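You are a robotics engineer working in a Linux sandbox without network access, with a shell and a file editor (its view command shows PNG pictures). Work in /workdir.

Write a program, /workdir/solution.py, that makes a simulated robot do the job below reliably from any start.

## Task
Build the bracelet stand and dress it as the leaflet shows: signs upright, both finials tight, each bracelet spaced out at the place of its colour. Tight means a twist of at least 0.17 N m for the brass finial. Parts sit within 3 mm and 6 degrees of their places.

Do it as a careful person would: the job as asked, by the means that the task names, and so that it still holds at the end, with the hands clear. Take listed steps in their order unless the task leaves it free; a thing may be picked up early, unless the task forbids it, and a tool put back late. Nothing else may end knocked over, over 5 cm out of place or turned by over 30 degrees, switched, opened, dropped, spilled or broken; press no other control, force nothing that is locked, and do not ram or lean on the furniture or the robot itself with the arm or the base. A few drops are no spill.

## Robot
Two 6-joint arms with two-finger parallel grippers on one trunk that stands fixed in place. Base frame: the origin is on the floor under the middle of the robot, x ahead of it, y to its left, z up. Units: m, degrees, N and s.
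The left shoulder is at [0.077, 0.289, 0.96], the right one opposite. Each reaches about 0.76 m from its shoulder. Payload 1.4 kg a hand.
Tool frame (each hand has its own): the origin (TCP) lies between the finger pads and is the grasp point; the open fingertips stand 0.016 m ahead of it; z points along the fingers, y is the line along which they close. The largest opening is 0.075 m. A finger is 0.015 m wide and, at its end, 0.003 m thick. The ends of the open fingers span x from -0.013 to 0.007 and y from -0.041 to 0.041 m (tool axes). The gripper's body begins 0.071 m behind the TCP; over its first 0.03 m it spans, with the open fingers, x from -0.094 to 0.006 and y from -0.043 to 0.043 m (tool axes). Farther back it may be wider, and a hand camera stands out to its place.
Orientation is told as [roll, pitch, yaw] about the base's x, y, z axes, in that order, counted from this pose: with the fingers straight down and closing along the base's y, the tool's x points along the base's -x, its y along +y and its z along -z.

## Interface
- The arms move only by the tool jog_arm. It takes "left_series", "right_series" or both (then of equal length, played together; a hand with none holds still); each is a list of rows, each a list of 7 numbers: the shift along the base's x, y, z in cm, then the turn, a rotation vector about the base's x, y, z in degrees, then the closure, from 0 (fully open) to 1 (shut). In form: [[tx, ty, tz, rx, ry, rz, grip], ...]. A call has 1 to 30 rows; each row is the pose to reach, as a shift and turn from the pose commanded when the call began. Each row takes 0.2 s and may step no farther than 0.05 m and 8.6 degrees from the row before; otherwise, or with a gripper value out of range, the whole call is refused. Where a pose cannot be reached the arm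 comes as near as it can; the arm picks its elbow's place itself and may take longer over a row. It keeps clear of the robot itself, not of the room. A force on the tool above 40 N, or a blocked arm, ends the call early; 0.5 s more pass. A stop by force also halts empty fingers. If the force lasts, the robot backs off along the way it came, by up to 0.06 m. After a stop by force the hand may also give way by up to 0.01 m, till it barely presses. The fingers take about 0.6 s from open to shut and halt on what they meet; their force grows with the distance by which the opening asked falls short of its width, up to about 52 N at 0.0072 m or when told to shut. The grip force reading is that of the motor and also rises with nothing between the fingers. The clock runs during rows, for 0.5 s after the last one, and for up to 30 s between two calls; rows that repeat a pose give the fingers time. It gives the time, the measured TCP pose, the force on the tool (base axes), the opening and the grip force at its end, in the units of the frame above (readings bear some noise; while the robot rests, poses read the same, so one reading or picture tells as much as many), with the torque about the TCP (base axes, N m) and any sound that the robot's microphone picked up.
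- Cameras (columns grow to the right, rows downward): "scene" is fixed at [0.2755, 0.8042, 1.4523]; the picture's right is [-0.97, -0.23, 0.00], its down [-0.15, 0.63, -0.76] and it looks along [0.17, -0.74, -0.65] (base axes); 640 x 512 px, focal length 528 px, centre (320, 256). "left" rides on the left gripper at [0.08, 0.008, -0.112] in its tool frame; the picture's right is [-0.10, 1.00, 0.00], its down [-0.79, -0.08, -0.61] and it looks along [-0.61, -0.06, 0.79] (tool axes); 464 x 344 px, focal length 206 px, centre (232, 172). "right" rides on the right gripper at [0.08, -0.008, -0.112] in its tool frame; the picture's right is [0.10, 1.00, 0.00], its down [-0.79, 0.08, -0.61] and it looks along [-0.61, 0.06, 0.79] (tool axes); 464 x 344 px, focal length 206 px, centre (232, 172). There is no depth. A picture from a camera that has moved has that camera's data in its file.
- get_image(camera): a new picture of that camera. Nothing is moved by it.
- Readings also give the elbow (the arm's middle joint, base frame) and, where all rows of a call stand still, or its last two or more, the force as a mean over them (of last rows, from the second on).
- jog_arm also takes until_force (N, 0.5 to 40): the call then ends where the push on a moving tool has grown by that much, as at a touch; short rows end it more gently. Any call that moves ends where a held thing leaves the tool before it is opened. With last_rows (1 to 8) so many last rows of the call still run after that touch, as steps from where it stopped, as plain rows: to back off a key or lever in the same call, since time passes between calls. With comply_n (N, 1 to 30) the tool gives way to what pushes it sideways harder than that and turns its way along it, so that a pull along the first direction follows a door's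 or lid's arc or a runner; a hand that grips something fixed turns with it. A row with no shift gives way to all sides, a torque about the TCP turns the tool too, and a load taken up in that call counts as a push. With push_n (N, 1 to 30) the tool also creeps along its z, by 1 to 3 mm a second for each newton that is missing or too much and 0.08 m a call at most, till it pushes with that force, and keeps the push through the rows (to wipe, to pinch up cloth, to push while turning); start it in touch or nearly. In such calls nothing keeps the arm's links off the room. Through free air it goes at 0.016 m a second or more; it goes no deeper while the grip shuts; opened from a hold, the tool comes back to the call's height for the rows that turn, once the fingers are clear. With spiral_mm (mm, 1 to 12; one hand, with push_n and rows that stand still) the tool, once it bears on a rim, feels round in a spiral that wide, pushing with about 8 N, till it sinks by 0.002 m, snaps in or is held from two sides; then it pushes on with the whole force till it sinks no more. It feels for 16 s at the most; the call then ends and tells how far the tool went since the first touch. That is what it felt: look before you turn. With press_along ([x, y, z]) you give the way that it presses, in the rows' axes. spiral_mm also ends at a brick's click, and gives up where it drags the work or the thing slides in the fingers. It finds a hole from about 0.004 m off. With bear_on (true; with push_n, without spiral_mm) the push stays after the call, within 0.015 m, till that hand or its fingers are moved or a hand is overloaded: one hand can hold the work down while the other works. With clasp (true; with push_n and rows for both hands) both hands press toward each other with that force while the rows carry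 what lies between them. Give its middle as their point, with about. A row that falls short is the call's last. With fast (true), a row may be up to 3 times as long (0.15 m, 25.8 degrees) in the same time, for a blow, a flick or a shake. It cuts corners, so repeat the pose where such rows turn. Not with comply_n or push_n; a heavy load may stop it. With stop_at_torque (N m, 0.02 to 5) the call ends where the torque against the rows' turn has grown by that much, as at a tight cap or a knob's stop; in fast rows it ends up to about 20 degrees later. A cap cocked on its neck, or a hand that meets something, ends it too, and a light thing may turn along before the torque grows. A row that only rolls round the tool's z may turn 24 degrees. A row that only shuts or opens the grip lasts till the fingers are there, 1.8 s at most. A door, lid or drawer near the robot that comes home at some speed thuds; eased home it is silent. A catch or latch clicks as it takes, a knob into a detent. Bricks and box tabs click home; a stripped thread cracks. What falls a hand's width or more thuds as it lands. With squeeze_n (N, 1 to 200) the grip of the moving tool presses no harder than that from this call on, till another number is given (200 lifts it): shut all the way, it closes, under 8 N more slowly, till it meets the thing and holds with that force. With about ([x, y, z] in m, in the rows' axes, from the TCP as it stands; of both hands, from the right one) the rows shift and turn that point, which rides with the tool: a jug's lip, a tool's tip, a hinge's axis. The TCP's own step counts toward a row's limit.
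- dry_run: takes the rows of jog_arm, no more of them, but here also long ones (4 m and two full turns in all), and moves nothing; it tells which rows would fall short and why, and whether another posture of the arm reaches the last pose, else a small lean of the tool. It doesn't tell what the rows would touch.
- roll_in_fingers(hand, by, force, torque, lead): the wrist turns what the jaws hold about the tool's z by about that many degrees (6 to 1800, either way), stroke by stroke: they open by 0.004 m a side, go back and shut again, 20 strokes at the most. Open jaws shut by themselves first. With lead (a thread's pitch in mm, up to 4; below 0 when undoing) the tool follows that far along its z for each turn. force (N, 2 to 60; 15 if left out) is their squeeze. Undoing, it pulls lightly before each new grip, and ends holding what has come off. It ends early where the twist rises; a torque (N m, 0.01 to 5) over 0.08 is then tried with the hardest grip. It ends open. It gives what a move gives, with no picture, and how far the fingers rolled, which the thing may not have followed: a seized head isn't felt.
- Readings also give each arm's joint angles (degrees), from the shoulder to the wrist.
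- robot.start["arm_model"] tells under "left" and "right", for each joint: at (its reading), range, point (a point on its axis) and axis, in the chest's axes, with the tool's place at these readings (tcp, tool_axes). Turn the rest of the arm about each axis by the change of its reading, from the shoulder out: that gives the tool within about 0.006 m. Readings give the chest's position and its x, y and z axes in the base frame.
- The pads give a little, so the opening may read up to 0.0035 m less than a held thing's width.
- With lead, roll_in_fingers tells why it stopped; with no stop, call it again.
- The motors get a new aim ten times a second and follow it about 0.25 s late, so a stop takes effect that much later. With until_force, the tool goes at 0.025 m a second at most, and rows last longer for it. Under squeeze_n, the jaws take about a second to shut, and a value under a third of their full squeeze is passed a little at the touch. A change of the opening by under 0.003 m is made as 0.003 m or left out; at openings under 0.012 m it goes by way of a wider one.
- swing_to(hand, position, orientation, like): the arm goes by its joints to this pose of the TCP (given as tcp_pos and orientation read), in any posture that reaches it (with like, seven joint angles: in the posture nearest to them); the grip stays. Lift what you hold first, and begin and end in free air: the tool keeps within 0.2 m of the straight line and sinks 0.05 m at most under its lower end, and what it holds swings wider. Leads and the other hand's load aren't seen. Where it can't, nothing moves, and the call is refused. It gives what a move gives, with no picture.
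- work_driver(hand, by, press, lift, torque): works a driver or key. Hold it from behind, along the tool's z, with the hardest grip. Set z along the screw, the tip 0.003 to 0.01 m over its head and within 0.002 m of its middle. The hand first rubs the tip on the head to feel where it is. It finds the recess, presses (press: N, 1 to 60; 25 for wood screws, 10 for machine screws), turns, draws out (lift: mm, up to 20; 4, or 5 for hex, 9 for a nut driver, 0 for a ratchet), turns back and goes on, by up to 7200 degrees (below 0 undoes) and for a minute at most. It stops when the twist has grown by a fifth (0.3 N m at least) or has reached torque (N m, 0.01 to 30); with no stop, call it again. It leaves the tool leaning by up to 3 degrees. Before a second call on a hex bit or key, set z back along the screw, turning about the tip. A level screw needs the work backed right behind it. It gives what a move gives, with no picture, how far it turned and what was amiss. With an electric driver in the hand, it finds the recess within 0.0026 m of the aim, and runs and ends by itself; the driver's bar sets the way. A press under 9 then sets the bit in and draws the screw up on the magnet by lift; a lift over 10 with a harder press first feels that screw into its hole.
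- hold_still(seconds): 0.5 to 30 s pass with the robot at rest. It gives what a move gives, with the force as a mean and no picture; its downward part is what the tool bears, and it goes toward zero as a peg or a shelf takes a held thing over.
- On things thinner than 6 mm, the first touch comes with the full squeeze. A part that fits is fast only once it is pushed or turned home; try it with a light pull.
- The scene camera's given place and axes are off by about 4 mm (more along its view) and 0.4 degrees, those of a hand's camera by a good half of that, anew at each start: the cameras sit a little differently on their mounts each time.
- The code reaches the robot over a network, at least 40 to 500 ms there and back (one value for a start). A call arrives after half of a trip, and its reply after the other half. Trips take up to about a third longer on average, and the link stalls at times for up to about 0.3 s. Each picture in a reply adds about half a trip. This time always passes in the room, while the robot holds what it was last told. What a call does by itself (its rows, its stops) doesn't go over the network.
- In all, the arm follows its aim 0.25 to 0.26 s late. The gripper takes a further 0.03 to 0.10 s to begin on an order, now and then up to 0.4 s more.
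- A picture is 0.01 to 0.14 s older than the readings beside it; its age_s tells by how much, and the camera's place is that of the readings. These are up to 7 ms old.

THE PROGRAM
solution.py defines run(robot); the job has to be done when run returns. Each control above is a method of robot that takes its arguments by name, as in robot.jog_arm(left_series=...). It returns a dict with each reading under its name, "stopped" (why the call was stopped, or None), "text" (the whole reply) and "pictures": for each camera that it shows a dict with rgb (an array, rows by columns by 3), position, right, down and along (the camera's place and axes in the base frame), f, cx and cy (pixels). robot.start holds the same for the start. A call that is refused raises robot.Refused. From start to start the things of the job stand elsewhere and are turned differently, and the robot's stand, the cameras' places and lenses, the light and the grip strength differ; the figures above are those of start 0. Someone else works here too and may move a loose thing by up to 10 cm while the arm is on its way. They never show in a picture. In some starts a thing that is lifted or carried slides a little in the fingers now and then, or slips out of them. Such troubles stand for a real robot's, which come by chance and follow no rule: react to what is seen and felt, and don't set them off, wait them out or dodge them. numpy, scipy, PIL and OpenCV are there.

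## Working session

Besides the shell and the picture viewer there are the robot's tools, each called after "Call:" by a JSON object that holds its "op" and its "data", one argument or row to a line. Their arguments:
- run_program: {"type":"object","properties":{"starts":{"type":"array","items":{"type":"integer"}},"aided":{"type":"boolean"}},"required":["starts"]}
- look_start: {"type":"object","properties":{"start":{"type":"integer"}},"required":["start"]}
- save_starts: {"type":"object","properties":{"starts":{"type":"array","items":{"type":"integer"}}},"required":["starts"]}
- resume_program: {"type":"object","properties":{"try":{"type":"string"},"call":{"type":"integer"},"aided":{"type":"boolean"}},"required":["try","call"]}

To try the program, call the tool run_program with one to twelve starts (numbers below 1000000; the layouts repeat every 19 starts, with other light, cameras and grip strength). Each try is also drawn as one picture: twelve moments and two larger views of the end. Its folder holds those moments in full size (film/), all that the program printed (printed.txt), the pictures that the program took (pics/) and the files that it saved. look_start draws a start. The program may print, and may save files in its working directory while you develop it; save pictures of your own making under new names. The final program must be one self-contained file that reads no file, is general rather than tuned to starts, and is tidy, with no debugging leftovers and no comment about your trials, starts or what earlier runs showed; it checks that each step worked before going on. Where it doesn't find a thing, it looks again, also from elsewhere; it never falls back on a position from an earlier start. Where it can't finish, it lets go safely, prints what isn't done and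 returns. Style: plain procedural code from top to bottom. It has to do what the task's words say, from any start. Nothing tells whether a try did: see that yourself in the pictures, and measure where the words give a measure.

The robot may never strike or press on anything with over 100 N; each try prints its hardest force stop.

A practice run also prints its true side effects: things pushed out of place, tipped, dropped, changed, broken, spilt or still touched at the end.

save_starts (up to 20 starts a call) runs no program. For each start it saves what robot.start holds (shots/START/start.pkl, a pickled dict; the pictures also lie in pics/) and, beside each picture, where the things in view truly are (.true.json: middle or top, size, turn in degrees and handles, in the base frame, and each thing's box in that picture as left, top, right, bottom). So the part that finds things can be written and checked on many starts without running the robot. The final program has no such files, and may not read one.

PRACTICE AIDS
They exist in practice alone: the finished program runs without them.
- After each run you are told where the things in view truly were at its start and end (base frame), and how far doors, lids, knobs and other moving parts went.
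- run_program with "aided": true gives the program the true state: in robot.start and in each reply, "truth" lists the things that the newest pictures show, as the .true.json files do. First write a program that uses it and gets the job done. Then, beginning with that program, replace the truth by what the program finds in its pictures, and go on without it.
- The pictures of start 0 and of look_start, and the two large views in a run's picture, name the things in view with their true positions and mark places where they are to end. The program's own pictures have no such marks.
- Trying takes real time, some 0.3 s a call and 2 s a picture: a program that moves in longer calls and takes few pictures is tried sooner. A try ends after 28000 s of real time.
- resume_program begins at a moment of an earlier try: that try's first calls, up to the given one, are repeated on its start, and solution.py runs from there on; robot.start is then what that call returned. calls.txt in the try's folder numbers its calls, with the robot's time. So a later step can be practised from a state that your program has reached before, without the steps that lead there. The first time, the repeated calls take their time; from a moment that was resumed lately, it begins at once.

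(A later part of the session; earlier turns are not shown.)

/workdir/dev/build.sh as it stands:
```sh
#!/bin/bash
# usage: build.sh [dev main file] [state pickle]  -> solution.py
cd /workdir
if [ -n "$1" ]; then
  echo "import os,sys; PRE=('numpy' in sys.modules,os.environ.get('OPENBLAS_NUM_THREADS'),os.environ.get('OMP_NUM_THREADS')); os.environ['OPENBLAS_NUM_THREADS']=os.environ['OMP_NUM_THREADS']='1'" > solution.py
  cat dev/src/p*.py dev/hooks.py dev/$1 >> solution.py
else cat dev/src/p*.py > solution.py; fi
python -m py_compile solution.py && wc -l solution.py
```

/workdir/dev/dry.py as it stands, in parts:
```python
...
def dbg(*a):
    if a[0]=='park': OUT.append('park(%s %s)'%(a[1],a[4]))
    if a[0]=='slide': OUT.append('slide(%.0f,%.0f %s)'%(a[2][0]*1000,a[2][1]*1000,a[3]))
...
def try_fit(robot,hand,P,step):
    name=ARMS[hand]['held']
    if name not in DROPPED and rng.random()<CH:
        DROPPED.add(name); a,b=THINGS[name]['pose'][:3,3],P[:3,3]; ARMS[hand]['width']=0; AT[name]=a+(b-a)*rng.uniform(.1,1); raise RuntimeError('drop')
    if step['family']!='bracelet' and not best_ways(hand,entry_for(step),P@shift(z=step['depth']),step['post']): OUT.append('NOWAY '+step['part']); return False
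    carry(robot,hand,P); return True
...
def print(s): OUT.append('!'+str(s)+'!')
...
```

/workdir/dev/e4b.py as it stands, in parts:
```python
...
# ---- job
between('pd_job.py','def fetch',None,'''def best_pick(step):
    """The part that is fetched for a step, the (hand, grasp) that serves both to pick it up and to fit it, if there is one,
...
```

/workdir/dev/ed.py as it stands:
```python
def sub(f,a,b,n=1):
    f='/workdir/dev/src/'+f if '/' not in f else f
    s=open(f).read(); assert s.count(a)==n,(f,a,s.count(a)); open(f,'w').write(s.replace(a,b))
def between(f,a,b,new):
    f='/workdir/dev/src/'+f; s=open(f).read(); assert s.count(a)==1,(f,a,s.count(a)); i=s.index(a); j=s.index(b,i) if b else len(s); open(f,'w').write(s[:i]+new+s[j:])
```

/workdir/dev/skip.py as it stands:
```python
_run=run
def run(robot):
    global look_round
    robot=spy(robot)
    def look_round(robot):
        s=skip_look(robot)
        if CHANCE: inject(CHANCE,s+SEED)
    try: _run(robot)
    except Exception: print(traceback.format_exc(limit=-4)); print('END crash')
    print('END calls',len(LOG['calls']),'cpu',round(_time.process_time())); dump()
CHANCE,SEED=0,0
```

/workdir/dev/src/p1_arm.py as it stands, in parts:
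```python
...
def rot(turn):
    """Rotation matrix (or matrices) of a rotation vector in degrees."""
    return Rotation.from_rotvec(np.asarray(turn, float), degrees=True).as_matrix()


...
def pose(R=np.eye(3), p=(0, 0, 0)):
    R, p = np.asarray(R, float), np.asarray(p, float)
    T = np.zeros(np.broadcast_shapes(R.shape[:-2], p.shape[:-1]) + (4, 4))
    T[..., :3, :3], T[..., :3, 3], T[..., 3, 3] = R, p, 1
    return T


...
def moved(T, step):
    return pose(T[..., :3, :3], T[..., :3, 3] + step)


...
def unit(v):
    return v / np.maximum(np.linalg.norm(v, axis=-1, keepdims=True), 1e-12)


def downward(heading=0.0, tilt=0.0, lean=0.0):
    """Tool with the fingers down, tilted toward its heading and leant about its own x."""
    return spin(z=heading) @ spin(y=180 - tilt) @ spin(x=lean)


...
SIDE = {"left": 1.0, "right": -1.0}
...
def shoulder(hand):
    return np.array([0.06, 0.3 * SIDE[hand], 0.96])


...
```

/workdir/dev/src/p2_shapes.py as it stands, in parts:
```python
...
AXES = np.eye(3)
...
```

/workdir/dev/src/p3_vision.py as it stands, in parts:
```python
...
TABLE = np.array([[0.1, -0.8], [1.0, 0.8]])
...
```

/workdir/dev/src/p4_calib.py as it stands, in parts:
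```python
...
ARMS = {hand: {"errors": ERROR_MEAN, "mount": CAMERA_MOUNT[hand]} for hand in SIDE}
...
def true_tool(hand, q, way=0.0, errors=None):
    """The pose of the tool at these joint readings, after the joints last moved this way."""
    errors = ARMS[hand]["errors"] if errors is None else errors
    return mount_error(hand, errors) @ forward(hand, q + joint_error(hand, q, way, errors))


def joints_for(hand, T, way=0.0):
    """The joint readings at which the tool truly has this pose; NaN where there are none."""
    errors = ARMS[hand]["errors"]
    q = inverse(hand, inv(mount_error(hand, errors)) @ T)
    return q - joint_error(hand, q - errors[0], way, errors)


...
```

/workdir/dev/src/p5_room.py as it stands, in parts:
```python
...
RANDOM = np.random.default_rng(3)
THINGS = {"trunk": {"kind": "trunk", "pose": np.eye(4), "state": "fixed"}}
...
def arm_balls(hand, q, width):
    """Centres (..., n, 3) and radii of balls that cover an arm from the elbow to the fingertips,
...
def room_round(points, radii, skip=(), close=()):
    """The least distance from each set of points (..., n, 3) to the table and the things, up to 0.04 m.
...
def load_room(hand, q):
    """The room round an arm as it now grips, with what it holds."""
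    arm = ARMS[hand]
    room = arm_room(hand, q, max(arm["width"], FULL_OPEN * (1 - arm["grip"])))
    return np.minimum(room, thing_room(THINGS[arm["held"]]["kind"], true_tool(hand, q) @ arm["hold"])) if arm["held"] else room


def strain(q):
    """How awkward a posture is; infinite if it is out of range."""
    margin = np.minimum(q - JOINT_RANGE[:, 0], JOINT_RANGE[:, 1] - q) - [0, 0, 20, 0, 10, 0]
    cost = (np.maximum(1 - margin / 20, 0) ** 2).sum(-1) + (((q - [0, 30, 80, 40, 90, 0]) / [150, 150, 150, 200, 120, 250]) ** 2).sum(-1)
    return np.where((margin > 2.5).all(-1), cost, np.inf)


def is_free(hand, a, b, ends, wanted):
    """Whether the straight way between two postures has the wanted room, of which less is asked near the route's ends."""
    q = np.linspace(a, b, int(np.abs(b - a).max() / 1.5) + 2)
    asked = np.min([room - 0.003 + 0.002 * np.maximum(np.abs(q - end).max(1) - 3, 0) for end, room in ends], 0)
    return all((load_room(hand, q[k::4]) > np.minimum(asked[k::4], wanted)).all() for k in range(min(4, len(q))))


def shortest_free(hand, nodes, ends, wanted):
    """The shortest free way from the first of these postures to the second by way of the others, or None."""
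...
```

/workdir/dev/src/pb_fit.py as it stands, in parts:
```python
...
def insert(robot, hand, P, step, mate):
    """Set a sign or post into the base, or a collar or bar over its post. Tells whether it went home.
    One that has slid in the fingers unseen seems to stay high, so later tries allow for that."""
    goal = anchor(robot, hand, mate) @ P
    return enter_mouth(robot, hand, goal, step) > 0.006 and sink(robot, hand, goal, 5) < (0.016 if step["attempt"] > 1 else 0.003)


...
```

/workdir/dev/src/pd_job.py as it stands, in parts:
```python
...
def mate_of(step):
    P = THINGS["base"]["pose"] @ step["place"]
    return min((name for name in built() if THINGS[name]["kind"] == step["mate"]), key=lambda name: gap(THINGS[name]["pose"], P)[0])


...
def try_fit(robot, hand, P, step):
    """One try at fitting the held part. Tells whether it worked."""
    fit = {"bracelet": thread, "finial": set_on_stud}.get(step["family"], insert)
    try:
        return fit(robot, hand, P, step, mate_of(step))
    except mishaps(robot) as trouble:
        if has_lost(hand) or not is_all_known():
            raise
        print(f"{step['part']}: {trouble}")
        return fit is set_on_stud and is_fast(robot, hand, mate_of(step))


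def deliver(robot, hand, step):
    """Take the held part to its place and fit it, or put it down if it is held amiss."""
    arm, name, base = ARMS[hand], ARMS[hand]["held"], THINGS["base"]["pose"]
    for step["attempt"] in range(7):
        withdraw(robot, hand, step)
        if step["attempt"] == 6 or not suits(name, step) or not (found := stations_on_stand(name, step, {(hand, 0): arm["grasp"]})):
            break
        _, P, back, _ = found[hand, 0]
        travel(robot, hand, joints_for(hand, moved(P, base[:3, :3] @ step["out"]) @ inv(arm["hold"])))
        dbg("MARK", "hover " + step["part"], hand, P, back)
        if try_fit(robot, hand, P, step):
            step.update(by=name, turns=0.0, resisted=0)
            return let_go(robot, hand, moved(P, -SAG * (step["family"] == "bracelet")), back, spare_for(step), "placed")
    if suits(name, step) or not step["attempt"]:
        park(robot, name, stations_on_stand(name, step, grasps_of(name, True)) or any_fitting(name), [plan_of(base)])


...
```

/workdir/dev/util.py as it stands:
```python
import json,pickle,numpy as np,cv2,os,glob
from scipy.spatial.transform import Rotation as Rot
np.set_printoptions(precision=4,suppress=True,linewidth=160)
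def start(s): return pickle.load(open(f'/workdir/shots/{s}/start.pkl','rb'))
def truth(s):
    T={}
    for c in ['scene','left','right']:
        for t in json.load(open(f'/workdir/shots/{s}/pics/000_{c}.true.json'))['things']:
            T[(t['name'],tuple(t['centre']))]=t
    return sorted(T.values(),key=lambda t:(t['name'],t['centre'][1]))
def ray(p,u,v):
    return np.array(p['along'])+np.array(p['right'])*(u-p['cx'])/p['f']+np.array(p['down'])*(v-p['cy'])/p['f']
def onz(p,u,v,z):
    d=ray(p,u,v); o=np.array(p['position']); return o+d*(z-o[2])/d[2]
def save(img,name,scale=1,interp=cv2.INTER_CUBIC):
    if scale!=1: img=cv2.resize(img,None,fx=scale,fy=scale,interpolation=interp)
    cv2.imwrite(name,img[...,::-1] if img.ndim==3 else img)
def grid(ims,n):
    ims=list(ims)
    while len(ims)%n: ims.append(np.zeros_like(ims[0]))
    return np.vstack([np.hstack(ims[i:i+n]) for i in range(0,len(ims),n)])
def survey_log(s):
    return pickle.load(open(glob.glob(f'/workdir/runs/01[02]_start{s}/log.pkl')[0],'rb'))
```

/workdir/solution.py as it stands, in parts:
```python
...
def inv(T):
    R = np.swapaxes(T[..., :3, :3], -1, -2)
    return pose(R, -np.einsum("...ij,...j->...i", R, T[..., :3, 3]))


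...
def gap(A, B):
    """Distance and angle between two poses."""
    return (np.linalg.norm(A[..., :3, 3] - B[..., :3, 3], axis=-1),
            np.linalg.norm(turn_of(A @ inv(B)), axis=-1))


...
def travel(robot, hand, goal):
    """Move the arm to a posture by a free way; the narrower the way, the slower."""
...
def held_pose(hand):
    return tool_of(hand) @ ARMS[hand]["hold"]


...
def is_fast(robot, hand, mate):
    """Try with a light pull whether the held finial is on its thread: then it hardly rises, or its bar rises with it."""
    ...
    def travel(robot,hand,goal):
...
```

```bash
cd /workdir/dev; export OMP_NUM_THREADS=1 OPENBLAS_NUM_THREADS=1; cp /tmp/slow.pkl /tmp/slow4.pkl; cat > t7.py <<'EOF'
from lib import *
np.set_printoptions(precision=1,suppress=True,linewidth=200)
th,ar,tb,hand,q,goal=pickle.load(open('/tmp/slow4.pkl','rb')); THINGS.clear(); THINGS.update(th); [ARMS[h].update(ar[h]) for h in SIDE]; TABLE[:]=tb
T=true_tool(hand,q)
def why(q):
    c,r,_=arm_balls(hand,q,.065)
    o={n:round(1000*room_round(c,r,set(THINGS)-{n}|{'table'})) for n in THINGS}
    return {n:v for n,v in o.items() if v<30}, round(1000*load_room(hand,q))
print(T, why(q))
for way in (AXES[2], -T[:3,2], AXES[2]+.6*unit((shoulder(hand)-T[:3,3])*[1,1,0])):
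  for l in (.03,.07,.12,.18,.25):
    e=joints_for(hand,moved(T,l*unit(way))); print(way,l,e,strain(e), why(e) if np.isfinite(e).all() else '')
for a in np.linspace(q,goal,12): print(a,true_tool(hand,a)[:3,3]*100,why(a))
EOF
python t7.py
```

```text
[[-0.6  0.7  0.4  0.4]
 [ 0.6  0.7 -0.4 -0.2]
 [-0.6  0.  -0.8  0.8]
 [ 0.   0.   0.   1. ]] ({}, 23)
[0. 0. 1.] 0.03 [62.1 70.2 32.2 43.  96.7 14.9] 0.5917322974725535 ({}, 40)
[0. 0. 1.] 0.07 [nan nan nan nan nan nan] inf 
[0. 0. 1.] 0.12 [nan nan nan nan nan nan] inf 
[0. 0. 1.] 0.18 [nan nan nan nan nan nan] inf 
[0. 0. 1.] 0.25 [nan nan nan nan nan nan] inf 
[-0.4  0.4  0.8] 0.03 [62.6 62.4 48.6 34.4 97.  15.3] 0.27259819892372583 ({}, 40)
[-0.4  0.4  0.8] 0.07 [63.3 53.6 58.  34.  97.4 15.9] 0.23309826593015176 ({}, 40)
[-0.4  0.4  0.8] 0.12 [64.3 44.2 65.4 36.1 97.9 16.8] 0.21135967489851942 ({}, 40)
[-0.4  0.4  0.8] 0.18 [65.6 34.8 70.  41.2 98.6 17.9] 0.206962190397675 ({}, 40)
[-0.4  0.4  0.8] 0.25 [67.4 25.9 70.5 49.9 99.6 19.4] 0.2212648176965179 ({}, 40)
[-0.3  0.5  1. ] 0.03 [62.1 62.7 47.8 34.8 96.7 14.9] 0.27242022921596465 ({}, 40)
[-0.3  0.5  1. ] 0.07 [62.1 54.1 56.4 34.9 96.7 14.9] 0.22930600451381758 ({}, 40)
[-0.3  0.5  1. ] 0.12 [62.1 45.1 63.  37.4 96.7 14.9] 0.20120667992236752 ({}, 40)
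[-0.3  0.5  1. ] 0.18 [62.1 36.  66.6 42.8 96.7 14.9] 0.18781458885499291 ({}, 40)
[-0.3  0.5  1. ] 0.25 [62.1 27.7 65.8 51.9 96.7 14.9] 0.19069951118341313 ({}, 40)
[62.1 70.8 37.7 36.8 96.7 14.9] [ 35.6 -24.5  79.8] ({}, 23)
[55.2 68.  44.7 38.6 91.4 19.9] [ 38.7 -19.2  78.3] ({'bar 2': 19, 'white bracelet': 6}, 3)
[48.2 65.2 51.8 40.4 86.1 24.9] [ 40.8 -13.7  77.3] ({'bar 1': -3, 'bar 2': -10, 'purple bracelet': -5, 'white bracelet': 1}, -10)
[41.3 62.4 58.8 42.2 80.7 30. ] [42.  -8.2 76.6] ({'base': -8, 'bar 1': -47, 'bar 2': -15, 'purple bracelet': -15, 'yellow bracelet': 1, 'white bracelet': 0}, -47)
[34.3 59.6 65.8 44.  75.4 35. ] [42.3 -2.9 76.4] ({'base': -14, 'bar 1': -29, 'bar 2': -7, 'tall post': -7, 'short post': 14, 'collar 2': 7, 'finial 1': -13, 'finial 2': 7, 'purple bracelet': 23, 'yellow bracelet': -10}, -29)
[27.4 56.8 72.9 45.8 70.1 40. ] [41.9  1.9 76.7] ({'base': -14, 'bar 1': -18, 'bar 2': 6, 'tall post': -21, 'short post': -4, 'collar 2': -3, 'finial 1': -3, 'finial 2': -13, 'teal bracelet': 26, 'yellow bracelet': 21}, -21)
[20.4 54.  79.9 47.6 64.8 45. ] [41.   6.2 77.3] ({'base': -14, 'bar 1': -14, 'bar 2': 24, 'tall post': -8, 'short post': 24, 'collar 2': -4, 'finial 2': 14, 'teal bracelet': 22}, -14)
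[13.5 51.2 86.9 49.4 59.4 50. ] [39.8 10.1 78.3] ({'base': -10, 'bar 1': -11, 'bar 2': 16, 'tall post': 11, 'collar 2': -1}, -14)
[ 6.5 48.4 94.  51.2 54.1 55. ] [38.4 13.4 79.6] ({'base': 6, 'bar 1': 7, 'bar 2': 2}, -12)
[ -0.4  45.5 101.   53.   48.8  60. ] [36.9 16.2 81.1] ({'base': 26, 'bar 2': 2, 'holder': 28}, -9)
[ -7.4  42.7 108.1  54.8  43.4  65. ] [35.5 18.7 82.8] ({'bar 2': 4}, -8)
[-14.3  39.9 115.1  56.5  38.1  70. ] [34.1 20.8 84.5] ({'bar 2': 20}, 17)
```

```bash
cd /workdir/dev; export OMP_NUM_THREADS=1 OPENBLAS_NUM_THREADS=1; cat >> t7.py <<'EOF'
print('GOAL'); T=true_tool(hand,goal); print(T)
for way in (AXES[2], -T[:3,2], AXES[2]+.6*unit((shoulder(hand)-T[:3,3])*[1,1,0])):
  for l in (.03,.07,.12,.18,.25):
    e=joints_for(hand,moved(T,l*unit(way))); print(way,l,e,strain(e), why(e) if np.isfinite(e).all() else '')
for n in (1,5,20,100):
    t=time.process_time(); [load_room(hand,np.linspace(q,goal,n)) for _ in range(10)]; print(n,(time.process_time()-t)*100,'ms')
EOF
python t7.py | sed -n '/GOAL/,$p'
```

```text
GOAL
[[ 0.2 -1.  -0.1  0.3]
 [-0.6  0.  -0.8  0.2]
 [ 0.8  0.3 -0.6  0.8]
 [ 0.   0.   0.   1. ]]
[0. 0. 1.] 0.03 [-14.3  35.  114.5  62.   38.1  70.1] 0.3409249891810754 ({'bar 2': 24}, 15)
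[0. 0. 1.] 0.07 [-14.3  29.1 112.5  69.8  38.1  70.1] 0.35264054303701087 ({}, 22)
[0. 0. 1.] 0.12 [-14.2  23.3 108.1  80.1  38.   70.2] 0.7168755573879326 ({}, 40)
[0. 0. 1.] 0.18 [-14.2  18.6 100.   92.8  38.   70.2] inf ({}, 40)
[0. 0. 1.] 0.25 [-14.1  16.7  86.4 108.2  38.   70.3] inf ({}, 40)
[0.1 0.8 0.6] 0.03 [-18.4  39.8 110.5  65.   40.4  65. ] 0.3147980006144614 ({}, 37)
[0.1 0.8 0.6] 0.07 [-23.4  40.3 103.6  75.5  43.5  59.4] 0.4325697684467738 ({}, 40)
[0.1 0.8 0.6] 0.12 [-28.9  42.   93.3  87.7  47.1  53.8] inf ({}, 40)
[0.1 0.8 0.6] 0.18 [-34.5  46.3  77.6 102.2  51.1  48.8] inf ({}, 40)
[0.1 0.8 0.6] 0.25 [-39.9  56.6  50.  121.9  55.2  44.4] inf ({}, 40)
[-0.6  0.2  1. ] 0.03 [-15.9  34.1 117.9  61.1  39.   68. ] 0.34194363200485367 ({'bar 2': 22}, 20)
[-0.6  0.2  1. ] 0.07 [-18.2  26.5 120.5  68.1  40.3  65.2] 0.3480110196088327 ({}, 31)
[-0.6  0.2  1. ] 0.12 [-21.4  17.6 122.1  78.3  42.2  61.5] 0.6262731775944863 ({}, 40)
[-0.6  0.2  1. ] 0.18 [-26.    8.  121.3  92.   45.2  56.6] inf ({}, 40)
[-0.6  0.2  1. ] 0.25 [-32.6  -0.5 116.8 109.1  49.8  50.4] inf ({}, 40)
1 1.7102045999999982 ms
5 5.215367100000002 ms
20 14.645793600000001 ms
100 60.0326262 ms
```

```bash
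cd /workdir/dev; export OMP_NUM_THREADS=1 OPENBLAS_NUM_THREADS=1; cat > /tmp/e.py <<'EOF'
import sys; sys.path.insert(0,'/workdir/dev')
from ed import *
between('p5_room.py','def route(',None,'''def roomy(hand, poses, wanted):
    """The postures for those of these tool poses that the arm reaches with the wanted room."""
    q = joints_for(hand, poses)
    q = q[np.isfinite(strain(q))]
    return q[load_room(hand, q) > wanted]


def route(hand, start, goal, wanted):
    """Postures by which the arm gets from one posture to another with the wanted room; None if there are none.
    Ways that go up or back from both ends are tried first, then detours, and last ways high over everything."""
    ends = [(q, load_room(hand, q)) for q in (start, goal)]
    if is_free(hand, start, goal, ends, wanted):
        return [goal]
    exits = [moved(T, length * unit(way)) for T in true_tool(hand, np.array([start, goal])) for length in (0.03, 0.07, 0.12, 0.18, 0.25)
             for way in (AXES[2], -T[:3, 2], AXES[2] + 0.6 * unit((shoulder(hand) - T[:3, 3]) * [1, 1, 0]))]
    nodes = np.vstack([start, goal, roomy(hand, np.array(exits), 0.0)])
    first, second = RANDOM.choice(nodes, (2, 600))
    tools = true_tool(hand, first + RANDOM.random((600, 1)) * (second - first))
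    steps = (RANDOM.normal(size=(600, 6)) * [50, 50, 60, 12, 12, 15] + [-20, 0, 50, 0, 0, 0]) * RANDOM.uniform(0.1, 1.6, (600, 1))
    detours = roomy(hand, pose(rot(steps[:, 3:]) @ tools[:, :3, :3], tools[:, :3, 3] + steps[:, :3] / 1000), wanted + 0.003)
    high = roomy(hand, np.array([moved(downward(SIDE[hand] * heading, tilt), shoulder(hand) + rot(SIDE[hand] * heading * AXES[2]) @ [reach, 0, 0.12])
                                 for heading in range(-75, 51, 25) for reach, tilt in ((0.22, 10), (0.42, 40))]), wanted)
    for more in (detours[:0], detours[:25], high, np.vstack([high, detours[25:100]])):
        if corners := shortest_free(hand, np.vstack([nodes, more]), ends, wanted):
            return corners
    return None
''')
EOF
python /tmp/e.py; cat > t7.py <<'EOF'
from lib import *
np.set_printoptions(precision=1,suppress=True,linewidth=200)
th,ar,tb,hand,q,goal=pickle.load(open('/tmp/slow4.pkl','rb')); THINGS.clear(); THINGS.update(th); [ARMS[h].update(ar[h]) for h in SIDE]; TABLE[:]=tb
P=np.array([moved(downward(SIDE[hand] * heading, tilt), shoulder(hand) + rot(SIDE[hand] * heading * AXES[2]) @ [reach, 0, 0.12])
                                 for heading in range(-75, 51, 25) for reach, tilt in ((0.22, 10), (0.42, 40))])
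print(np.c_[joints_for(hand,P),strain(joints_for(hand,P))], len(roomy(hand,P,.025)))
for k in range(4):
    t=time.process_time(); r=route(hand,q,goal,.025); print(time.process_time()-t, None if r is None else 100*true_tool(hand,np.array(r))[:,:3,3])
EOF
python t7.py
```

```text
[[ 72.3  -7.   86.5  90.   86.4  -1.4   inf]
 [ 73.    7.2  79.7  52.2  86.1  -0.    0.3]
 [ 47.4  -6.3  86.1  89.9  86.7  -1.3   inf]
 [ 48.1   8.   79.2  52.2  86.3  -0.1   0.1]
 [ 22.9  -5.6  85.7  89.8  87.1  -0.9   inf]
 [ 23.4   8.7  78.6  52.3  86.7  -0.1   0. ]
 [ -1.3  -5.2  85.4  89.8  87.5  -0.2   inf]
 [ -1.1   9.2  78.1  52.3  87.3   0.1   0. ]
 [-25.5  -5.1  85.2  89.7  88.    0.6   inf]
 [-25.5   9.3  77.8  52.4  88.    0.3   0.1]
 [-49.6  -5.3  85.1  89.8  88.5   1.3   inf]
 [-49.9   9.2  77.7  52.4  88.5   0.5   0.1]] 6
6.012390901 [[ 33.   -2.2 108. ]
 [ 34.1  20.8  96.5]
 [ 34.6  23.3  86.2]
 [ 34.1  20.8  84.5]]
6.277723503000001 [[ 33.   -2.2 108. ]
 [ 34.1  20.8  96.5]
 [ 34.6  23.3  86.2]
 [ 34.1  20.8  84.5]]
6.138740048000001 [[ 33.   -2.2 108. ]
 [ 34.1  20.8  96.5]
 [ 34.6  23.3  86.2]
 [ 34.1  20.8  84.5]]
6.218439862 [[ 33.   -2.2 108. ]
 [ 34.1  20.8  96.5]
 [ 34.6  23.3  86.2]
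 [ 34.1  20.8  84.5]]
```

```bash
cd /workdir/dev; export OMP_NUM_THREADS=1 OPENBLAS_NUM_THREADS=1; cat > /tmp/e.py <<'EOF'
import sys; sys.path.insert(0,'/workdir/dev')
from ed import *
sub('p5_room.py','((0.22, 10), (0.42, 40))','((0.26, 25), (0.42, 40))')
sub('pd_job.py','''    """One try at fitting the held part. Tells whether it worked."""
    fit = {"bracelet": thread, "finial": set_on_stud}.get(step["family"], insert)
    try:
        return fit(''','''    """One try at bringing the held part to its place and fitting it. Tells whether it worked."""
    fit, hover = {"bracelet": thread, "finial": set_on_stud}.get(step["family"], insert), moved(P, THINGS["base"]["pose"][:3, :3] @ step["out"])
    try:
        travel(robot, hand, joints_for(hand, hover @ inv(ARMS[hand]["hold"])))
        dbg("MARK", "hover " + step["part"], hand, P)
        return fit(''')
sub('pd_job.py','''        return fit is set_on_stud and is_fast(robot, hand, mate_of(step))
''','''        return fit is set_on_stud and gap(held_pose(hand), P)[0] < 0.02 and is_fast(robot, hand, mate_of(step))
''')
sub('pd_job.py','''        travel(robot, hand, joints_for(hand, moved(P, base[:3, :3] @ step["out"]) @ inv(arm["hold"])))
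        dbg("MARK", "hover " + step["part"], hand, P, back)
''','')
sub('/workdir/dev/dry.py','''    name=ARMS[hand]['held']
    if name not in DROPPED''','''    name=ARMS[hand]['held']; travel(robot,hand,joints_for(hand,moved(P,THINGS['base']['pose'][:3,:3]@step['out'])@inv(ARMS[hand]['hold'])))
    if name not in DROPPED''')
sub('/workdir/dev/build.sh','''else cat dev/src/p*.py > solution.py; fi''','''else cat dev/src/p*.py | grep -v '^ *dbg(' > solution.py; fi''')
EOF
python /tmp/e.py; python t7.py | tail -5; ./build.sh; grep -n "dbg" ../solution.py; python -m pyflakes ../solution.py; (python dry.py "[4,2,3]" > /tmp/d1.txt 2>&1 &) ; python dry.py "[5,13,14]"; sleep 15; cat /tmp/d1.txt
```

```text
 [ 34.1  20.8  84.5]]
6.179195735 [[ 33.   -2.2 108. ]
 [ 34.1  20.8  96.5]
 [ 34.6  23.3  86.2]
 [ 34.1  20.8  84.5]]
2615 solution.py
5 ok 42s slide(370,0 {}) +blac +red +crea +tall +shor +coll +coll +bar +bar turn155 +fini turn135 +fini +yell +teal +purp +oran +whit +red +blue +gree
13 ok 53s slide(465,40 {}) slide(465,40 {}) +blac +red +crea slide(370,40 {}) +tall +shor +coll +coll +bar park(bar 2 upright) +bar turn160 +fini turn135 +fini park(yellow upright) +yell +teal park(purple lying) +purp +oran +whit +red +blue +gree
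14 ok 41s +blac +red +crea slide(400,-10 {}) +tall +shor +coll +coll +bar +bar turn155 +fini turn110 +fini +yell +teal +purp +oran park(white lying) +whit +red +blue +gree
4 ok 50s slide(370,50 {purple: 3, teal: 65}) park(teal lying) +blac +red +crea +tall +shor +coll +coll +bar +bar turn165 +fini turn140 +fini +yell +teal park(purple lying) +purp +oran +whit +red +blue +gree
2 ok 58s slide(370,0 {teal: 3}) slide(370,0 {}) +blac +red +crea +tall +shor park(collar 1 upright) +coll +coll +bar +bar turn155 +fini turn125 +fini +yell +teal +purp +oran +whit +red +blue +gree
python3.13: No module named pyflakes
```

```bash
cd /workdir/dev; ./build.sh skip.py
```

```text
2767 solution.py
```

Call:
{"op": "run_program", "data": {
  "starts": [0,4,6,7,10,11,15,16,18,8],
  "aided": true
}}

```text
start 0: the program ran to its end; ended at 2640 s after 1023 calls; force stops 0; side effects: none; picture: runs/057_start0/film.png
truly, at the start (base frame, m): weighted stand base middle [0.494, -0.024, 0.754], turned -90.0 degrees; short oak post middle [0.605, 0.15, 0.809], turned -90.0 degrees; square brass collar middle [0.349, 0.079, 0.744], turned -104.0 degrees; velvet bar middle [0.489, 0.331, 0.763], turned 101.0 degrees; tall oak post middle [0.605, 0.21, 0.852], turned -90.0 degrees; square brass collar middle [0.734, 0.279, 0.744], turned -11.0 degrees; velvet bar middle [0.502, -0.278, 0.763], turned 101.0 degrees; sign plate middle [0.61, -0.295, 0.773], turned -90.0 degrees; sign plate middle [0.65, -0.295, 0.773], turned -90.0 degrees; sign plate middle [0.57, -0.295, 0.773], turned -90.0 degrees; wide laced bracelet middle [0.398, -0.386, 0.778], turned -87.0 degrees; wide laced bracelet middle [0.307, 0.161, 0.75], turned 171.0 degrees; wide laced bracelet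 middle [0.385, 0.274, 0.778], turned -90.0 degrees; wide laced bracelet middle [0.377, -0.189, 0.75], turned -69.0 degrees; wide laced bracelet middle [0.385, 0.226, 0.778], turned -90.0 degrees; wide laced bracelet middle [0.375, 0.412, 0.75], turned 70.0 degrees
truly, at the end (base frame, m): weighted stand base middle [0.408, 0.0, 0.754], turned -90.0 degrees; square brass collar middle [0.378, 0.0, 0.772], turned 179.0 degrees; velvet bar middle [0.378, 0.0, 0.84], turned 90.0 degrees; tall oak post middle [0.474, 0.0, 0.852], turned -91.0 degrees; square brass collar middle [0.474, 0.0, 0.772], turned -90.0 degrees; velvet bar middle [0.474, 0.0, 0.925], turned 92.0 degrees; sign plate middle [0.322, 0.064, 0.773], turned -89.0 degrees; sign plate middle [0.322, -0.001, 0.773], turned -90.0 degrees; sign plate middle [0.323, -0.065, 0.773], turned -90.0 degrees; wide laced bracelet middle [0.377, 0.089, 0.833], turned 90.0 degrees; wide laced bracelet middle [0.378, 0.046, 0.833], turned 90.0 degrees; wide laced bracelet middle [0.376, -0.044, 0.833], turned -90.0 degrees; wide laced bracelet middle [0.376, -0.091, 0.833], turned -90.0 degrees; wide laced bracelet middle [0.472, 0.091, 0.918], turned -88.0 degrees; wide laced bracelet middle [0.473, 0.044, 0.918], turned 93.0 degrees; wide laced bracelet middle [0.476, -0.047, 0.918], turned -88.0 degrees
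The stand is built and dressed.
END calls 1023 cpu 113

start 4: the program ran to its end; ended at 2539 s after 979 calls; force stops 0; side effects: none; picture: runs/057_start4/film.png
truly, at the start (base frame, m): weighted stand base middle [0.47, 0.049, 0.754], turned -180.0 degrees; short oak post middle [0.505, 0.25, 0.809], turned -90.0 degrees; square brass collar middle [0.689, 0.288, 0.744], turned 63.0 degrees; velvet bar middle [0.42, 0.368, 0.763], turned -107.0 degrees; tall oak post middle [0.505, 0.31, 0.852], turned -90.0 degrees; square brass collar middle [0.602, 0.448, 0.744], turned 89.0 degrees; velvet bar middle [0.361, -0.432, 0.763], turned -165.0 degrees; sign plate middle [0.51, -0.195, 0.773], turned -90.0 degrees; sign plate middle [0.55, -0.195, 0.773], turned -90.0 degrees; sign plate middle [0.47, -0.195, 0.773], turned -90.0 degrees; wide laced bracelet middle [0.364, -0.248, 0.75], turned 36.0 degrees; wide laced bracelet middle [0.291, 0.091, 0.75], turned -140.0 degrees; wide laced bracelet middle [0.262, 0.41, 0.778], turned -95.0 degrees; wide laced bracelet middle [0.253, -0.088, 0.75], turned -84.0 degrees; wide laced bracelet middle [0.258, 0.362, 0.778], turned -95.0 degrees; wide laced bracelet middle [0.266, 0.458, 0.778], turned -95.0 degrees
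truly, at the end (base frame, m): weighted stand base middle [0.38, 0.046, 0.754], turned -91.0 degrees; square brass collar middle [0.446, 0.046, 0.772], turned -1.0 degrees; velvet bar middle [0.35, 0.047, 0.84], turned 88.0 degrees; tall oak post middle [0.446, 0.045, 0.852], turned -91.0 degrees; square brass collar middle [0.35, 0.047, 0.772], turned -2.0 degrees; velvet bar middle [0.446, 0.045, 0.925], turned -91.0 degrees; sign plate middle [0.295, 0.111, 0.773], turned -91.0 degrees; sign plate middle [0.294, 0.047, 0.773], turned -91.0 degrees; sign plate middle [0.293, -0.017, 0.773], turned -91.0 degrees; wide laced bracelet middle [0.353, 0.136, 0.833], turned 90.0 degrees; wide laced bracelet middle [0.353, 0.09, 0.833], turned 89.0 degrees; wide laced bracelet middle [0.348, 0.003, 0.833], turned 88.0 degrees; wide laced bracelet middle [0.347, -0.042, 0.833], turned -92.0 degrees; wide laced bracelet middle [0.258, 0.362, 0.778], turned -95.0 degrees; wide laced bracelet middle [0.266, 0.458, 0.778], turned -95.0 degrees; wide laced bracelet middle [0.444, -0.017, 0.918], turned -91.0 degrees
Not done: white bracelet, red bracelet, blue bracelet, green bracelet
END calls 979 cpu 187

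start 6: the program ran to its end; ended at 2345 s after 933 calls; force stops 0; side effects: none; picture: runs/057_start6/film.png
truly, at the start (base frame, m): weighted stand base middle [0.547, 0.094, 0.754], turned 177.0 degrees; short oak post middle [0.555, 0.3, 0.809], turned -90.0 degrees; square brass collar middle [0.493, 0.637, 0.744], turned -112.0 degrees; velvet bar middle [0.471, 0.376, 0.763], turned 94.0 degrees; tall oak post middle [0.555, 0.36, 0.852], turned -90.0 degrees; square brass collar middle [0.651, 0.461, 0.744], turned 35.0 degrees; velvet bar middle [0.445, -0.198, 0.763], turned -93.0 degrees; sign plate middle [0.56, -0.145, 0.773], turned -90.0 degrees; sign plate middle [0.6, -0.145, 0.773], turned -90.0 degrees; sign plate middle [0.52, -0.145, 0.773], turned -90.0 degrees; wide laced bracelet middle [0.358, -0.207, 0.778], turned -85.0 degrees; wide laced bracelet middle [0.341, 0.193, 0.778], turned -92.0 degrees; wide laced bracelet middle [0.345, 0.289, 0.778], turned -92.0 degrees; wide laced bracelet middle [0.329, 0.04, 0.75], turned -153.0 degrees; wide laced bracelet middle [0.343, 0.241, 0.778], turned -92.0 degrees; wide laced bracelet middle [0.36, 0.464, 0.75], turned -140.0 degrees
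truly, at the end (base frame, m): weighted stand base middle [0.364, 0.041, 0.754], turned -90.0 degrees; short oak post middle [0.334, 0.041, 0.809], turned -178.0 degrees; square brass collar middle [0.43, 0.041, 0.772], turned 180.0 degrees; velvet bar middle [0.334, 0.042, 0.84], turned -89.0 degrees; tall oak post middle [0.43, 0.041, 0.852], turned -91.0 degrees; square brass collar middle [0.334, 0.041, 0.772], turned -90.0 degrees; velvet bar middle [0.43, 0.041, 0.925], turned -92.0 degrees; sign plate middle [0.278, 0.041, 0.773], turned -90.0 degrees; sign plate middle [0.278, -0.023, 0.773], turned -90.0 degrees; wide laced bracelet middle [0.333, 0.087, 0.833], turned -89.0 degrees; wide laced bracelet middle [0.335, -0.002, 0.833], turned 91.0 degrees; wide laced bracelet middle [0.335, -0.049, 0.833], turned -89.0 degrees; wide laced bracelet middle [0.433, 0.131, 0.918], turned 89.0 degrees; wide laced bracelet middle [0.431, 0.086, 0.918], turned 87.0 degrees; wide laced bracelet middle [0.427, -0.003, 0.918], turned -91.0 degrees; wide laced bracelet middle [0.428, -0.048, 0.918], turned -89.0 degrees
The stand is built and dressed.
END calls 933 cpu 108

start 7: the program ran to its end; ended at 2328 s after 902 calls; force stops 0; side effects: none; picture: runs/057_start7/film.png
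truly, at the start (base frame, m): weighted stand base middle [0.466, -0.029, 0.754], turned -92.0 degrees; short oak post middle [0.505, 0.2, 0.809], turned -90.0 degrees; square brass collar middle [0.447, 0.148, 0.744], turned -124.0 degrees; velvet bar middle [0.6, 0.371, 0.763], turned -103.0 degrees; tall oak post middle [0.505, 0.26, 0.852], turned -90.0 degrees; square brass collar middle [0.354, 0.451, 0.744], turned 31.0 degrees; velvet bar middle [0.488, -0.464, 0.763], turned -91.0 degrees; sign plate middle [0.51, -0.245, 0.773], turned -90.0 degrees; sign plate middle [0.55, -0.245, 0.773], turned -90.0 degrees; sign plate middle [0.47, -0.245, 0.773], turned -90.0 degrees; wide laced bracelet middle [0.255, -0.328, 0.778], turned -89.0 degrees; wide laced bracelet middle [0.264, 0.056, 0.75], turned -77.0 degrees; wide laced bracelet middle [0.35, 0.253, 0.778], turned -100.0 degrees; wide laced bracelet middle [0.291, -0.128, 0.75], turned -93.0 degrees; wide laced bracelet middle [0.342, 0.206, 0.778], turned -100.0 degrees; wide laced bracelet middle [0.359, 0.3, 0.778], turned -100.0 degrees
truly, at the end (base frame, m): weighted stand base middle [0.375, -0.006, 0.754], turned -90.0 degrees; velvet bar middle [0.441, -0.007, 0.925], turned 90.0 degrees; tall oak post middle [0.441, -0.007, 0.852], turned -90.0 degrees; square brass collar middle [0.441, -0.007, 0.772], turned -1.0 degrees; velvet bar middle [0.345, -0.007, 0.84], turned 89.0 degrees; sign plate middle [0.289, 0.057, 0.773], turned -90.0 degrees; sign plate middle [0.289, -0.006, 0.773], turned -90.0 degrees; sign plate middle [0.288, -0.07, 0.773], turned -90.0 degrees; wide laced bracelet middle [0.344, 0.082, 0.833], turned 89.0 degrees; wide laced bracelet middle [0.345, 0.039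, 0.833], turned 89.0 degrees; wide laced bracelet middle [0.343, -0.05, 0.833], turned -91.0 degrees; wide laced bracelet middle [0.345, -0.097, 0.833], turned 89.0 degrees; wide laced bracelet middle [0.442, 0.084, 0.918], turned 90.0 degrees; wide laced bracelet middle [0.441, 0.039, 0.918], turned 90.0 degrees; wide laced bracelet middle [0.441, -0.052, 0.918], turned -90.0 degrees; wide laced bracelet middle [0.442, -0.096, 0.918], turned 90.0 degrees
The stand is built and dressed.
END calls 902 cpu 104

start 10: the program ran to its end; ended at 2396 s after 904 calls; force stops 0; side effects: none; picture: runs/057_start10/film.png
truly, at the start (base frame, m): weighted stand base middle [0.475, -0.05, 0.754], turned -90.0 degrees; short oak post middle [0.555, 0.15, 0.809], turned -90.0 degrees; square brass collar middle [0.472, 0.117, 0.744], turned -2.0 degrees; velvet bar middle [0.649, 0.014, 0.763], turned 81.0 degrees; tall oak post middle [0.555, 0.21, 0.852], turned -90.0 degrees; square brass collar middle [0.443, 0.45, 0.744], turned -141.0 degrees; velvet bar middle [0.455, -0.321, 0.763], turned -97.0 degrees; sign plate middle [0.56, -0.295, 0.773], turned -90.0 degrees; sign plate middle [0.6, -0.295, 0.773], turned -90.0 degrees; sign plate middle [0.52, -0.295, 0.773], turned -90.0 degrees; wide laced bracelet middle [0.347, -0.405, 0.778], turned -84.0 degrees; wide laced bracelet middle [0.305, 0.091, 0.75], turned 88.0 degrees; wide laced bracelet middle [0.429, 0.305, 0.75], turned -20.0 degrees; wide laced bracelet middle [0.305, -0.187, 0.75], turned -149.0 degrees; wide laced bracelet middle [0.474, 0.201, 0.772], turned -149.0 degrees; wide laced bracelet middle [0.311, 0.331, 0.778], turned -90.0 degrees
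truly, at the end (base frame, m): weighted stand base middle [0.368, -0.014, 0.754], turned -90.0 degrees; short oak post middle [0.338, -0.014, 0.809], turned -179.0 degrees; square brass collar middle [0.338, -0.014, 0.772], turned -1.0 degrees; velvet bar middle [0.434, -0.013, 0.925], turned 89.0 degrees; tall oak post middle [0.434, -0.013, 0.852], turned 179.0 degrees; square brass collar middle [0.434, -0.013, 0.772], turned 180.0 degrees; velvet bar middle [0.338, -0.015, 0.84], turned -89.0 degrees; sign plate middle [0.281, 0.049, 0.773], turned -90.0 degrees; sign plate middle [0.282, -0.015, 0.773], turned -89.0 degrees; sign plate middle [0.283, -0.079, 0.773], turned -89.0 degrees; wide laced bracelet middle [0.337, 0.076, 0.833], turned 91.0 degrees; wide laced bracelet middle [0.336, 0.03, 0.833], turned 91.0 degrees; wide laced bracelet middle [0.337, -0.059, 0.833], turned 90.0 degrees; wide laced bracelet middle [0.337, -0.104, 0.833], turned -89.0 degrees; wide laced bracelet middle [0.436, 0.075, 0.918], turned 90.0 degrees; wide laced bracelet middle [0.435, 0.032, 0.918], turned 89.0 degrees
The stand is built and dressed.
END calls 904 cpu 93

start 11: the program ran to its end; ended at 2595 s after 894 calls; force stops 0; side effects: none; picture: runs/057_start11/film.png
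truly, at the start (base frame, m): weighted stand base middle [0.418, 0.103, 0.754], turned 86.0 degrees; short oak post middle [0.555, 0.3, 0.809], turned -90.0 degrees; square brass collar middle [0.464, 0.305, 0.744], turned -80.0 degrees; velvet bar middle [0.574, 0.528, 0.763], turned 79.0 degrees; tall oak post middle [0.555, 0.36, 0.852], turned -90.0 degrees; square brass collar middle [0.691, 0.242, 0.744], turned -92.0 degrees; velvet bar middle [0.457, -0.215, 0.763], turned -91.0 degrees; sign plate middle [0.56, -0.145, 0.773], turned -90.0 degrees; sign plate middle [0.6, -0.145, 0.773], turned -90.0 degrees; sign plate middle [0.52, -0.145, 0.773], turned -90.0 degrees; wide laced bracelet middle [0.261, -0.267, 0.75], turned -180.0 degrees; wide laced bracelet middle [0.347, 0.264, 0.778], turned -75.0 degrees; wide laced bracelet middle [0.273, 0.53, 0.772], turned 178.0 degrees; wide laced bracelet middle [0.347, -0.064, 0.75], turned -157.0 degrees; wide laced bracelet middle [0.335, 0.311, 0.778], turned -75.0 degrees; wide laced bracelet middle [0.417, 0.6, 0.75], turned -12.0 degrees
truly, at the end (base frame, m): weighted stand base middle [0.385, 0.027, 0.754], turned -90.0 degrees; square brass collar middle [0.354, 0.027, 0.772], turned -90.0 degrees; velvet bar middle [0.354, 0.027, 0.84], turned -90.0 degrees; tall oak post middle [0.451, 0.027, 0.852], turned -92.0 degrees; square brass collar middle [0.451, 0.027, 0.772], turned 180.0 degrees; velvet bar middle [0.45, 0.027, 0.925], turned -92.0 degrees; sign plate middle [0.299, 0.09, 0.773], turned -90.0 degrees; sign plate middle [0.299, 0.026, 0.773], turned -90.0 degrees; sign plate middle [0.298, -0.038, 0.773], turned -90.0 degrees; wide laced bracelet middle [0.353, 0.117, 0.833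], turned 90.0 degrees; wide laced bracelet middle [0.356, 0.072, 0.833], turned -88.0 degrees; wide laced bracelet middle [0.353, -0.019, 0.833], turned 90.0 degrees; wide laced bracelet middle [0.356, -0.065, 0.833], turned -89.0 degrees; wide laced bracelet middle [0.452, 0.118, 0.918], turned -90.0 degrees; wide laced bracelet middle [0.452, 0.072, 0.918], turned 88.0 degrees; wide laced bracelet middle [0.45, -0.019, 0.918], turned -92.0 degrees
The stand is built and dressed.
END calls 894 cpu 103

start 15: the program ran to its end; ended at 2241 s after 815 calls; force stops 0; side effects: none; picture: runs/057_start15/film.png
truly, at the start (base frame, m): weighted stand base middle [0.379, 0.055, 0.754], turned 83.0 degrees; short oak post middle [0.505, 0.25, 0.809], turned -90.0 degrees; square brass collar middle [0.595, 0.199, 0.744], turned 131.0 degrees; velvet bar middle [0.4, 0.379, 0.763], turned -83.0 degrees; tall oak post middle [0.505, 0.31, 0.852], turned -90.0 degrees; square brass collar middle [0.631, 0.423, 0.744], turned -110.0 degrees; velvet bar middle [0.413, -0.214, 0.763], turned -95.0 degrees; sign plate middle [0.51, -0.195, 0.773], turned -90.0 degrees; sign plate middle [0.55, -0.195, 0.773], turned -90.0 degrees; sign plate middle [0.47, -0.195, 0.773], turned -90.0 degrees; wide laced bracelet middle [0.285, -0.29, 0.778], turned -76.0 degrees; wide laced bracelet middle [0.209, 0.176, 0.75], turned -179.0 degrees; wide laced bracelet middle [0.285, 0.374, 0.778], turned -90.0 degrees; wide laced bracelet middle [0.322, -0.117, 0.75], turned 130.0 degrees; wide laced bracelet middle [0.285, 0.326, 0.778], turned -90.0 degrees; wide laced bracelet middle [0.286, 0.512, 0.75], turned 148.0 degrees
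truly, at the end (base frame, m): weighted stand base middle [0.368, 0.042, 0.754], turned -89.0 degrees; square brass collar middle [0.338, 0.042, 0.772], turned 91.0 degrees; velvet bar middle [0.338, 0.042, 0.84], turned 91.0 degrees; tall oak post middle [0.434, 0.044, 0.852], turned -91.0 degrees; square brass collar middle [0.434, 0.044, 0.772], turned -180.0 degrees; velvet bar middle [0.435, 0.043, 0.925], turned -91.0 degrees; sign plate middle [0.281, 0.105, 0.773], turned -89.0 degrees; sign plate middle [0.282, 0.04, 0.773], turned -89.0 degrees; wide laced bracelet middle [0.339, 0.132, 0.833], turned 91.0 degrees; wide laced bracelet middle [0.338, 0.088, 0.833], turned 92.0 degrees; wide laced bracelet middle [0.34, -0.002, 0.833], turned 91.0 degrees; wide laced bracelet middle [0.34, -0.049, 0.833], turned -89.0 degrees; wide laced bracelet middle [0.436, 0.132, 0.918], turned 90.0 degrees; wide laced bracelet middle [0.437, 0.089, 0.918], turned 91.0 degrees; wide laced bracelet middle [0.432, -0.002, 0.918], turned 89.0 degrees; wide laced bracelet middle [0.433, -0.048, 0.918], turned 90.0 degrees
The stand is built and dressed.
END calls 815 cpu 90

start 16: the program ran to its end; ended at 2301 s after 892 calls; force stops 0; side effects: none; picture: runs/057_start16/film.png
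truly, at the start (base frame, m): weighted stand base middle [0.444, 0.105, 0.754], turned -91.0 degrees; short oak post middle [0.555, 0.3, 0.809], turned -90.0 degrees; square brass collar middle [0.425, 0.263, 0.744], turned -108.0 degrees; velvet bar middle [0.631, 0.044, 0.763], turned 91.0 degrees; tall oak post middle [0.555, 0.36, 0.852], turned -90.0 degrees; square brass collar middle [0.676, 0.394, 0.744], turned -43.0 degrees; velvet bar middle [0.599, -0.37, 0.763], turned -86.0 degrees; sign plate middle [0.56, -0.145, 0.773], turned -90.0 degrees; sign plate middle [0.6, -0.145, 0.773], turned -90.0 degrees; sign plate middle [0.52, -0.145, 0.773], turned -90.0 degrees; wide laced bracelet middle [0.287, -0.144, 0.75], turned 91.0 degrees; wide laced bracelet middle [0.3, 0.286, 0.778], turned -99.0 degrees; wide laced bracelet middle [0.466, 0.392, 0.75], turned 112.0 degrees; wide laced bracelet middle [0.284, 0.003, 0.75], turned -81.0 degrees; wide laced bracelet middle [0.307, 0.334, 0.778], turned -99.0 degrees; wide laced bracelet middle [0.389, 0.547, 0.75], turned 70.0 degrees
truly, at the end (base frame, m): weighted stand base middle [0.383, 0.02, 0.754], turned -90.0 degrees; velvet bar middle [0.449, 0.02, 0.925], turned 89.0 degrees; tall oak post middle [0.449, 0.02, 0.852], turned -91.0 degrees; square brass collar middle [0.449, 0.02, 0.772], turned -90.0 degrees; velvet bar middle [0.353, 0.02, 0.84], turned 90.0 degrees; sign plate middle [0.297, 0.083, 0.773], turned -90.0 degrees; wide laced bracelet middle [0.354, 0.111, 0.833], turned 90.0 degrees; wide laced bracelet middle [0.354, 0.065, 0.833], turned -90.0 degrees; wide laced bracelet middle [0.352, -0.025, 0.833], turned 89.0 degrees; wide laced bracelet middle [0.353, -0.069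, 0.833], turned -91.0 degrees; wide laced bracelet middle [0.45, 0.111, 0.918], turned 91.0 degrees; wide laced bracelet middle [0.451, 0.064, 0.918], turned 88.0 degrees; wide laced bracelet middle [0.448, -0.026, 0.918], turned 89.0 degrees; wide laced bracelet middle [0.447, -0.069, 0.918], turned 90.0 degrees; brass finial middle [0.353, 0.02, 0.873], turned -7.0 degrees; brass finial middle [0.449, 0.02, 0.958], turned 153.0 degrees
The stand is built and dressed.
END calls 892 cpu 92

start 18: the program ran to its end; ended at 490 s after 179 calls; force stops 0; side effects: none; picture: runs/057_start18/film.png
truly, at the start (base frame, m): weighted stand base middle [0.386, 0.06, 0.754], turned -15.0 degrees; short oak post middle [0.555, 0.25, 0.809], turned -90.0 degrees; square brass collar middle [0.698, 0.395, 0.744], turned -1.0 degrees; velvet bar middle [0.463, 0.364, 0.763], turned -92.0 degrees; tall oak post middle [0.555, 0.31, 0.852], turned -90.0 degrees; square brass collar middle [0.663, 0.233, 0.744], turned -162.0 degrees; velvet bar middle [0.423, -0.312, 0.763], turned 95.0 degrees; sign plate middle [0.56, -0.195, 0.773], turned -90.0 degrees; sign plate middle [0.6, -0.195, 0.773], turned -90.0 degrees; sign plate middle [0.52, -0.195, 0.773], turned -90.0 degrees; wide laced bracelet middle [0.314, -0.321, 0.778], turned -101.0 degrees; wide laced bracelet middle [0.363, 0.236, 0.772], turned 170.0 degrees; wide laced bracelet middle [0.338, 0.347, 0.778], turned -102.0 degrees; wide laced bracelet middle [0.353, -0.121, 0.75], turned 31.0 degrees; wide laced bracelet middle [0.328, 0.3, 0.778], turned -102.0 degrees; wide laced bracelet middle [0.382, 0.55, 0.75], turned 95.0 degrees
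truly, at the end (base frame, m): weighted stand base middle [0.459, 0.024, 0.754], turned -87.0 degrees; short oak post middle [0.555, 0.25, 0.809], turned -90.0 degrees; square brass collar middle [0.698, 0.395, 0.744], turned -1.0 degrees; velvet bar middle [0.463, 0.364, 0.763], turned -92.0 degrees; tall oak post middle [0.555, 0.31, 0.852], turned -90.0 degrees; square brass collar middle [0.663, 0.233, 0.744], turned -162.0 degrees; velvet bar middle [0.423, -0.312, 0.763], turned 95.0 degrees; sign plate middle [0.56, -0.195, 0.773], turned -90.0 degrees; sign plate middle [0.6, -0.195, 0.773], turned -90.0 degrees; sign plate middle [0.52, -0.195, 0.773], turned -90.0 degrees; wide laced bracelet middle [0.314, -0.321, 0.778], turned -101.0 degrees; wide laced bracelet middle [0.338, 0.347, 0.778], turned -102.0 degrees; wide laced bracelet middle [0.353, -0.121, 0.75], turned 31.0 degrees; wide laced bracelet middle [0.382, 0.55, 0.75], turned 95.0 degrees; wide laced bracelet middle [0.323, -0.274, 0.778], turned -101.0 degrees; wide laced bracelet middle [0.305, -0.368, 0.778], turned -101.0 degrees
Not done: black sign, red sign, cream sign, tall post, short post, collar, collar, bar, bar, finial, finial, yellow bracelet, teal bracelet, purple bracelet, orange bracelet, white bracelet, red bracelet, blue bracelet, green bracelet
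END calls 179 cpu 23

start 8: the program ran to its end; ended at 2918 s after 1106 calls; force stops 0; side effects: none; picture: runs/057_start8/film.png
truly, at the start (base frame, m): weighted stand base middle [0.493, 0.034, 0.754], turned 89.0 degrees; short oak post middle [0.555, 0.25, 0.809], turned -90.0 degrees; square brass collar middle [0.521, 0.557, 0.744], turned 116.0 degrees; velvet bar middle [0.456, 0.333, 0.763], turned 90.0 degrees; tall oak post middle [0.555, 0.31, 0.852], turned -90.0 degrees; square brass collar middle [0.655, 0.244, 0.744], turned 64.0 degrees; velvet bar middle [0.458, -0.223, 0.763], turned -94.0 degrees; sign plate middle [0.56, -0.195, 0.773], turned -90.0 degrees; sign plate middle [0.6, -0.195, 0.773], turned -90.0 degrees; sign plate middle [0.52, -0.195, 0.773], turned -90.0 degrees; wide laced bracelet middle [0.31, -0.247, 0.778], turned -84.0 degrees; wide laced bracelet middle [0.357, 0.21, 0.75], turned 46.0 degrees; wide laced bracelet middle [0.335, 0.374, 0.778], turned -90.0 degrees; wide laced bracelet middle [0.314, 0.018, 0.75], turned 37.0 degrees; wide laced bracelet middle [0.245, 0.267, 0.75], turned 171.0 degrees; wide laced bracelet middle [0.263, 0.455, 0.75], turned 171.0 degrees
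truly, at the end (base frame, m): weighted stand base middle [0.371, 0.021, 0.754], turned -91.0 degrees; square brass collar middle [0.437, 0.021, 0.772], turned -1.0 degrees; velvet bar middle [0.436, 0.021, 0.925], turned -91.0 degrees; tall oak post middle [0.437, 0.02, 0.852], turned -91.0 degrees; square brass collar middle [0.341, 0.022, 0.772], turned -2.0 degrees; velvet bar middle [0.34, 0.021, 0.84], turned -91.0 degrees; sign plate middle [0.285, 0.086, 0.773], turned -91.0 degrees; sign plate middle [0.284, 0.023, 0.773], turned -91.0 degrees; wide laced bracelet middle [0.343, 0.111, 0.833], turned -91.0 degrees; wide laced bracelet middle [0.34, 0.067, 0.833], turned 89.0 degrees; wide laced bracelet middle [0.438, 0.109, 0.918], turned 89.0 degrees; wide laced bracelet middle [0.437, 0.067, 0.918], turned 91.0 degrees; brass finial middle [0.437, 0.02, 0.958], turned -94.0 degrees; bangle tray middle [0.335, 0.35, 0.748], turned -90.0 degrees
The stand is built and dressed.
END calls 1106 cpu 117
```

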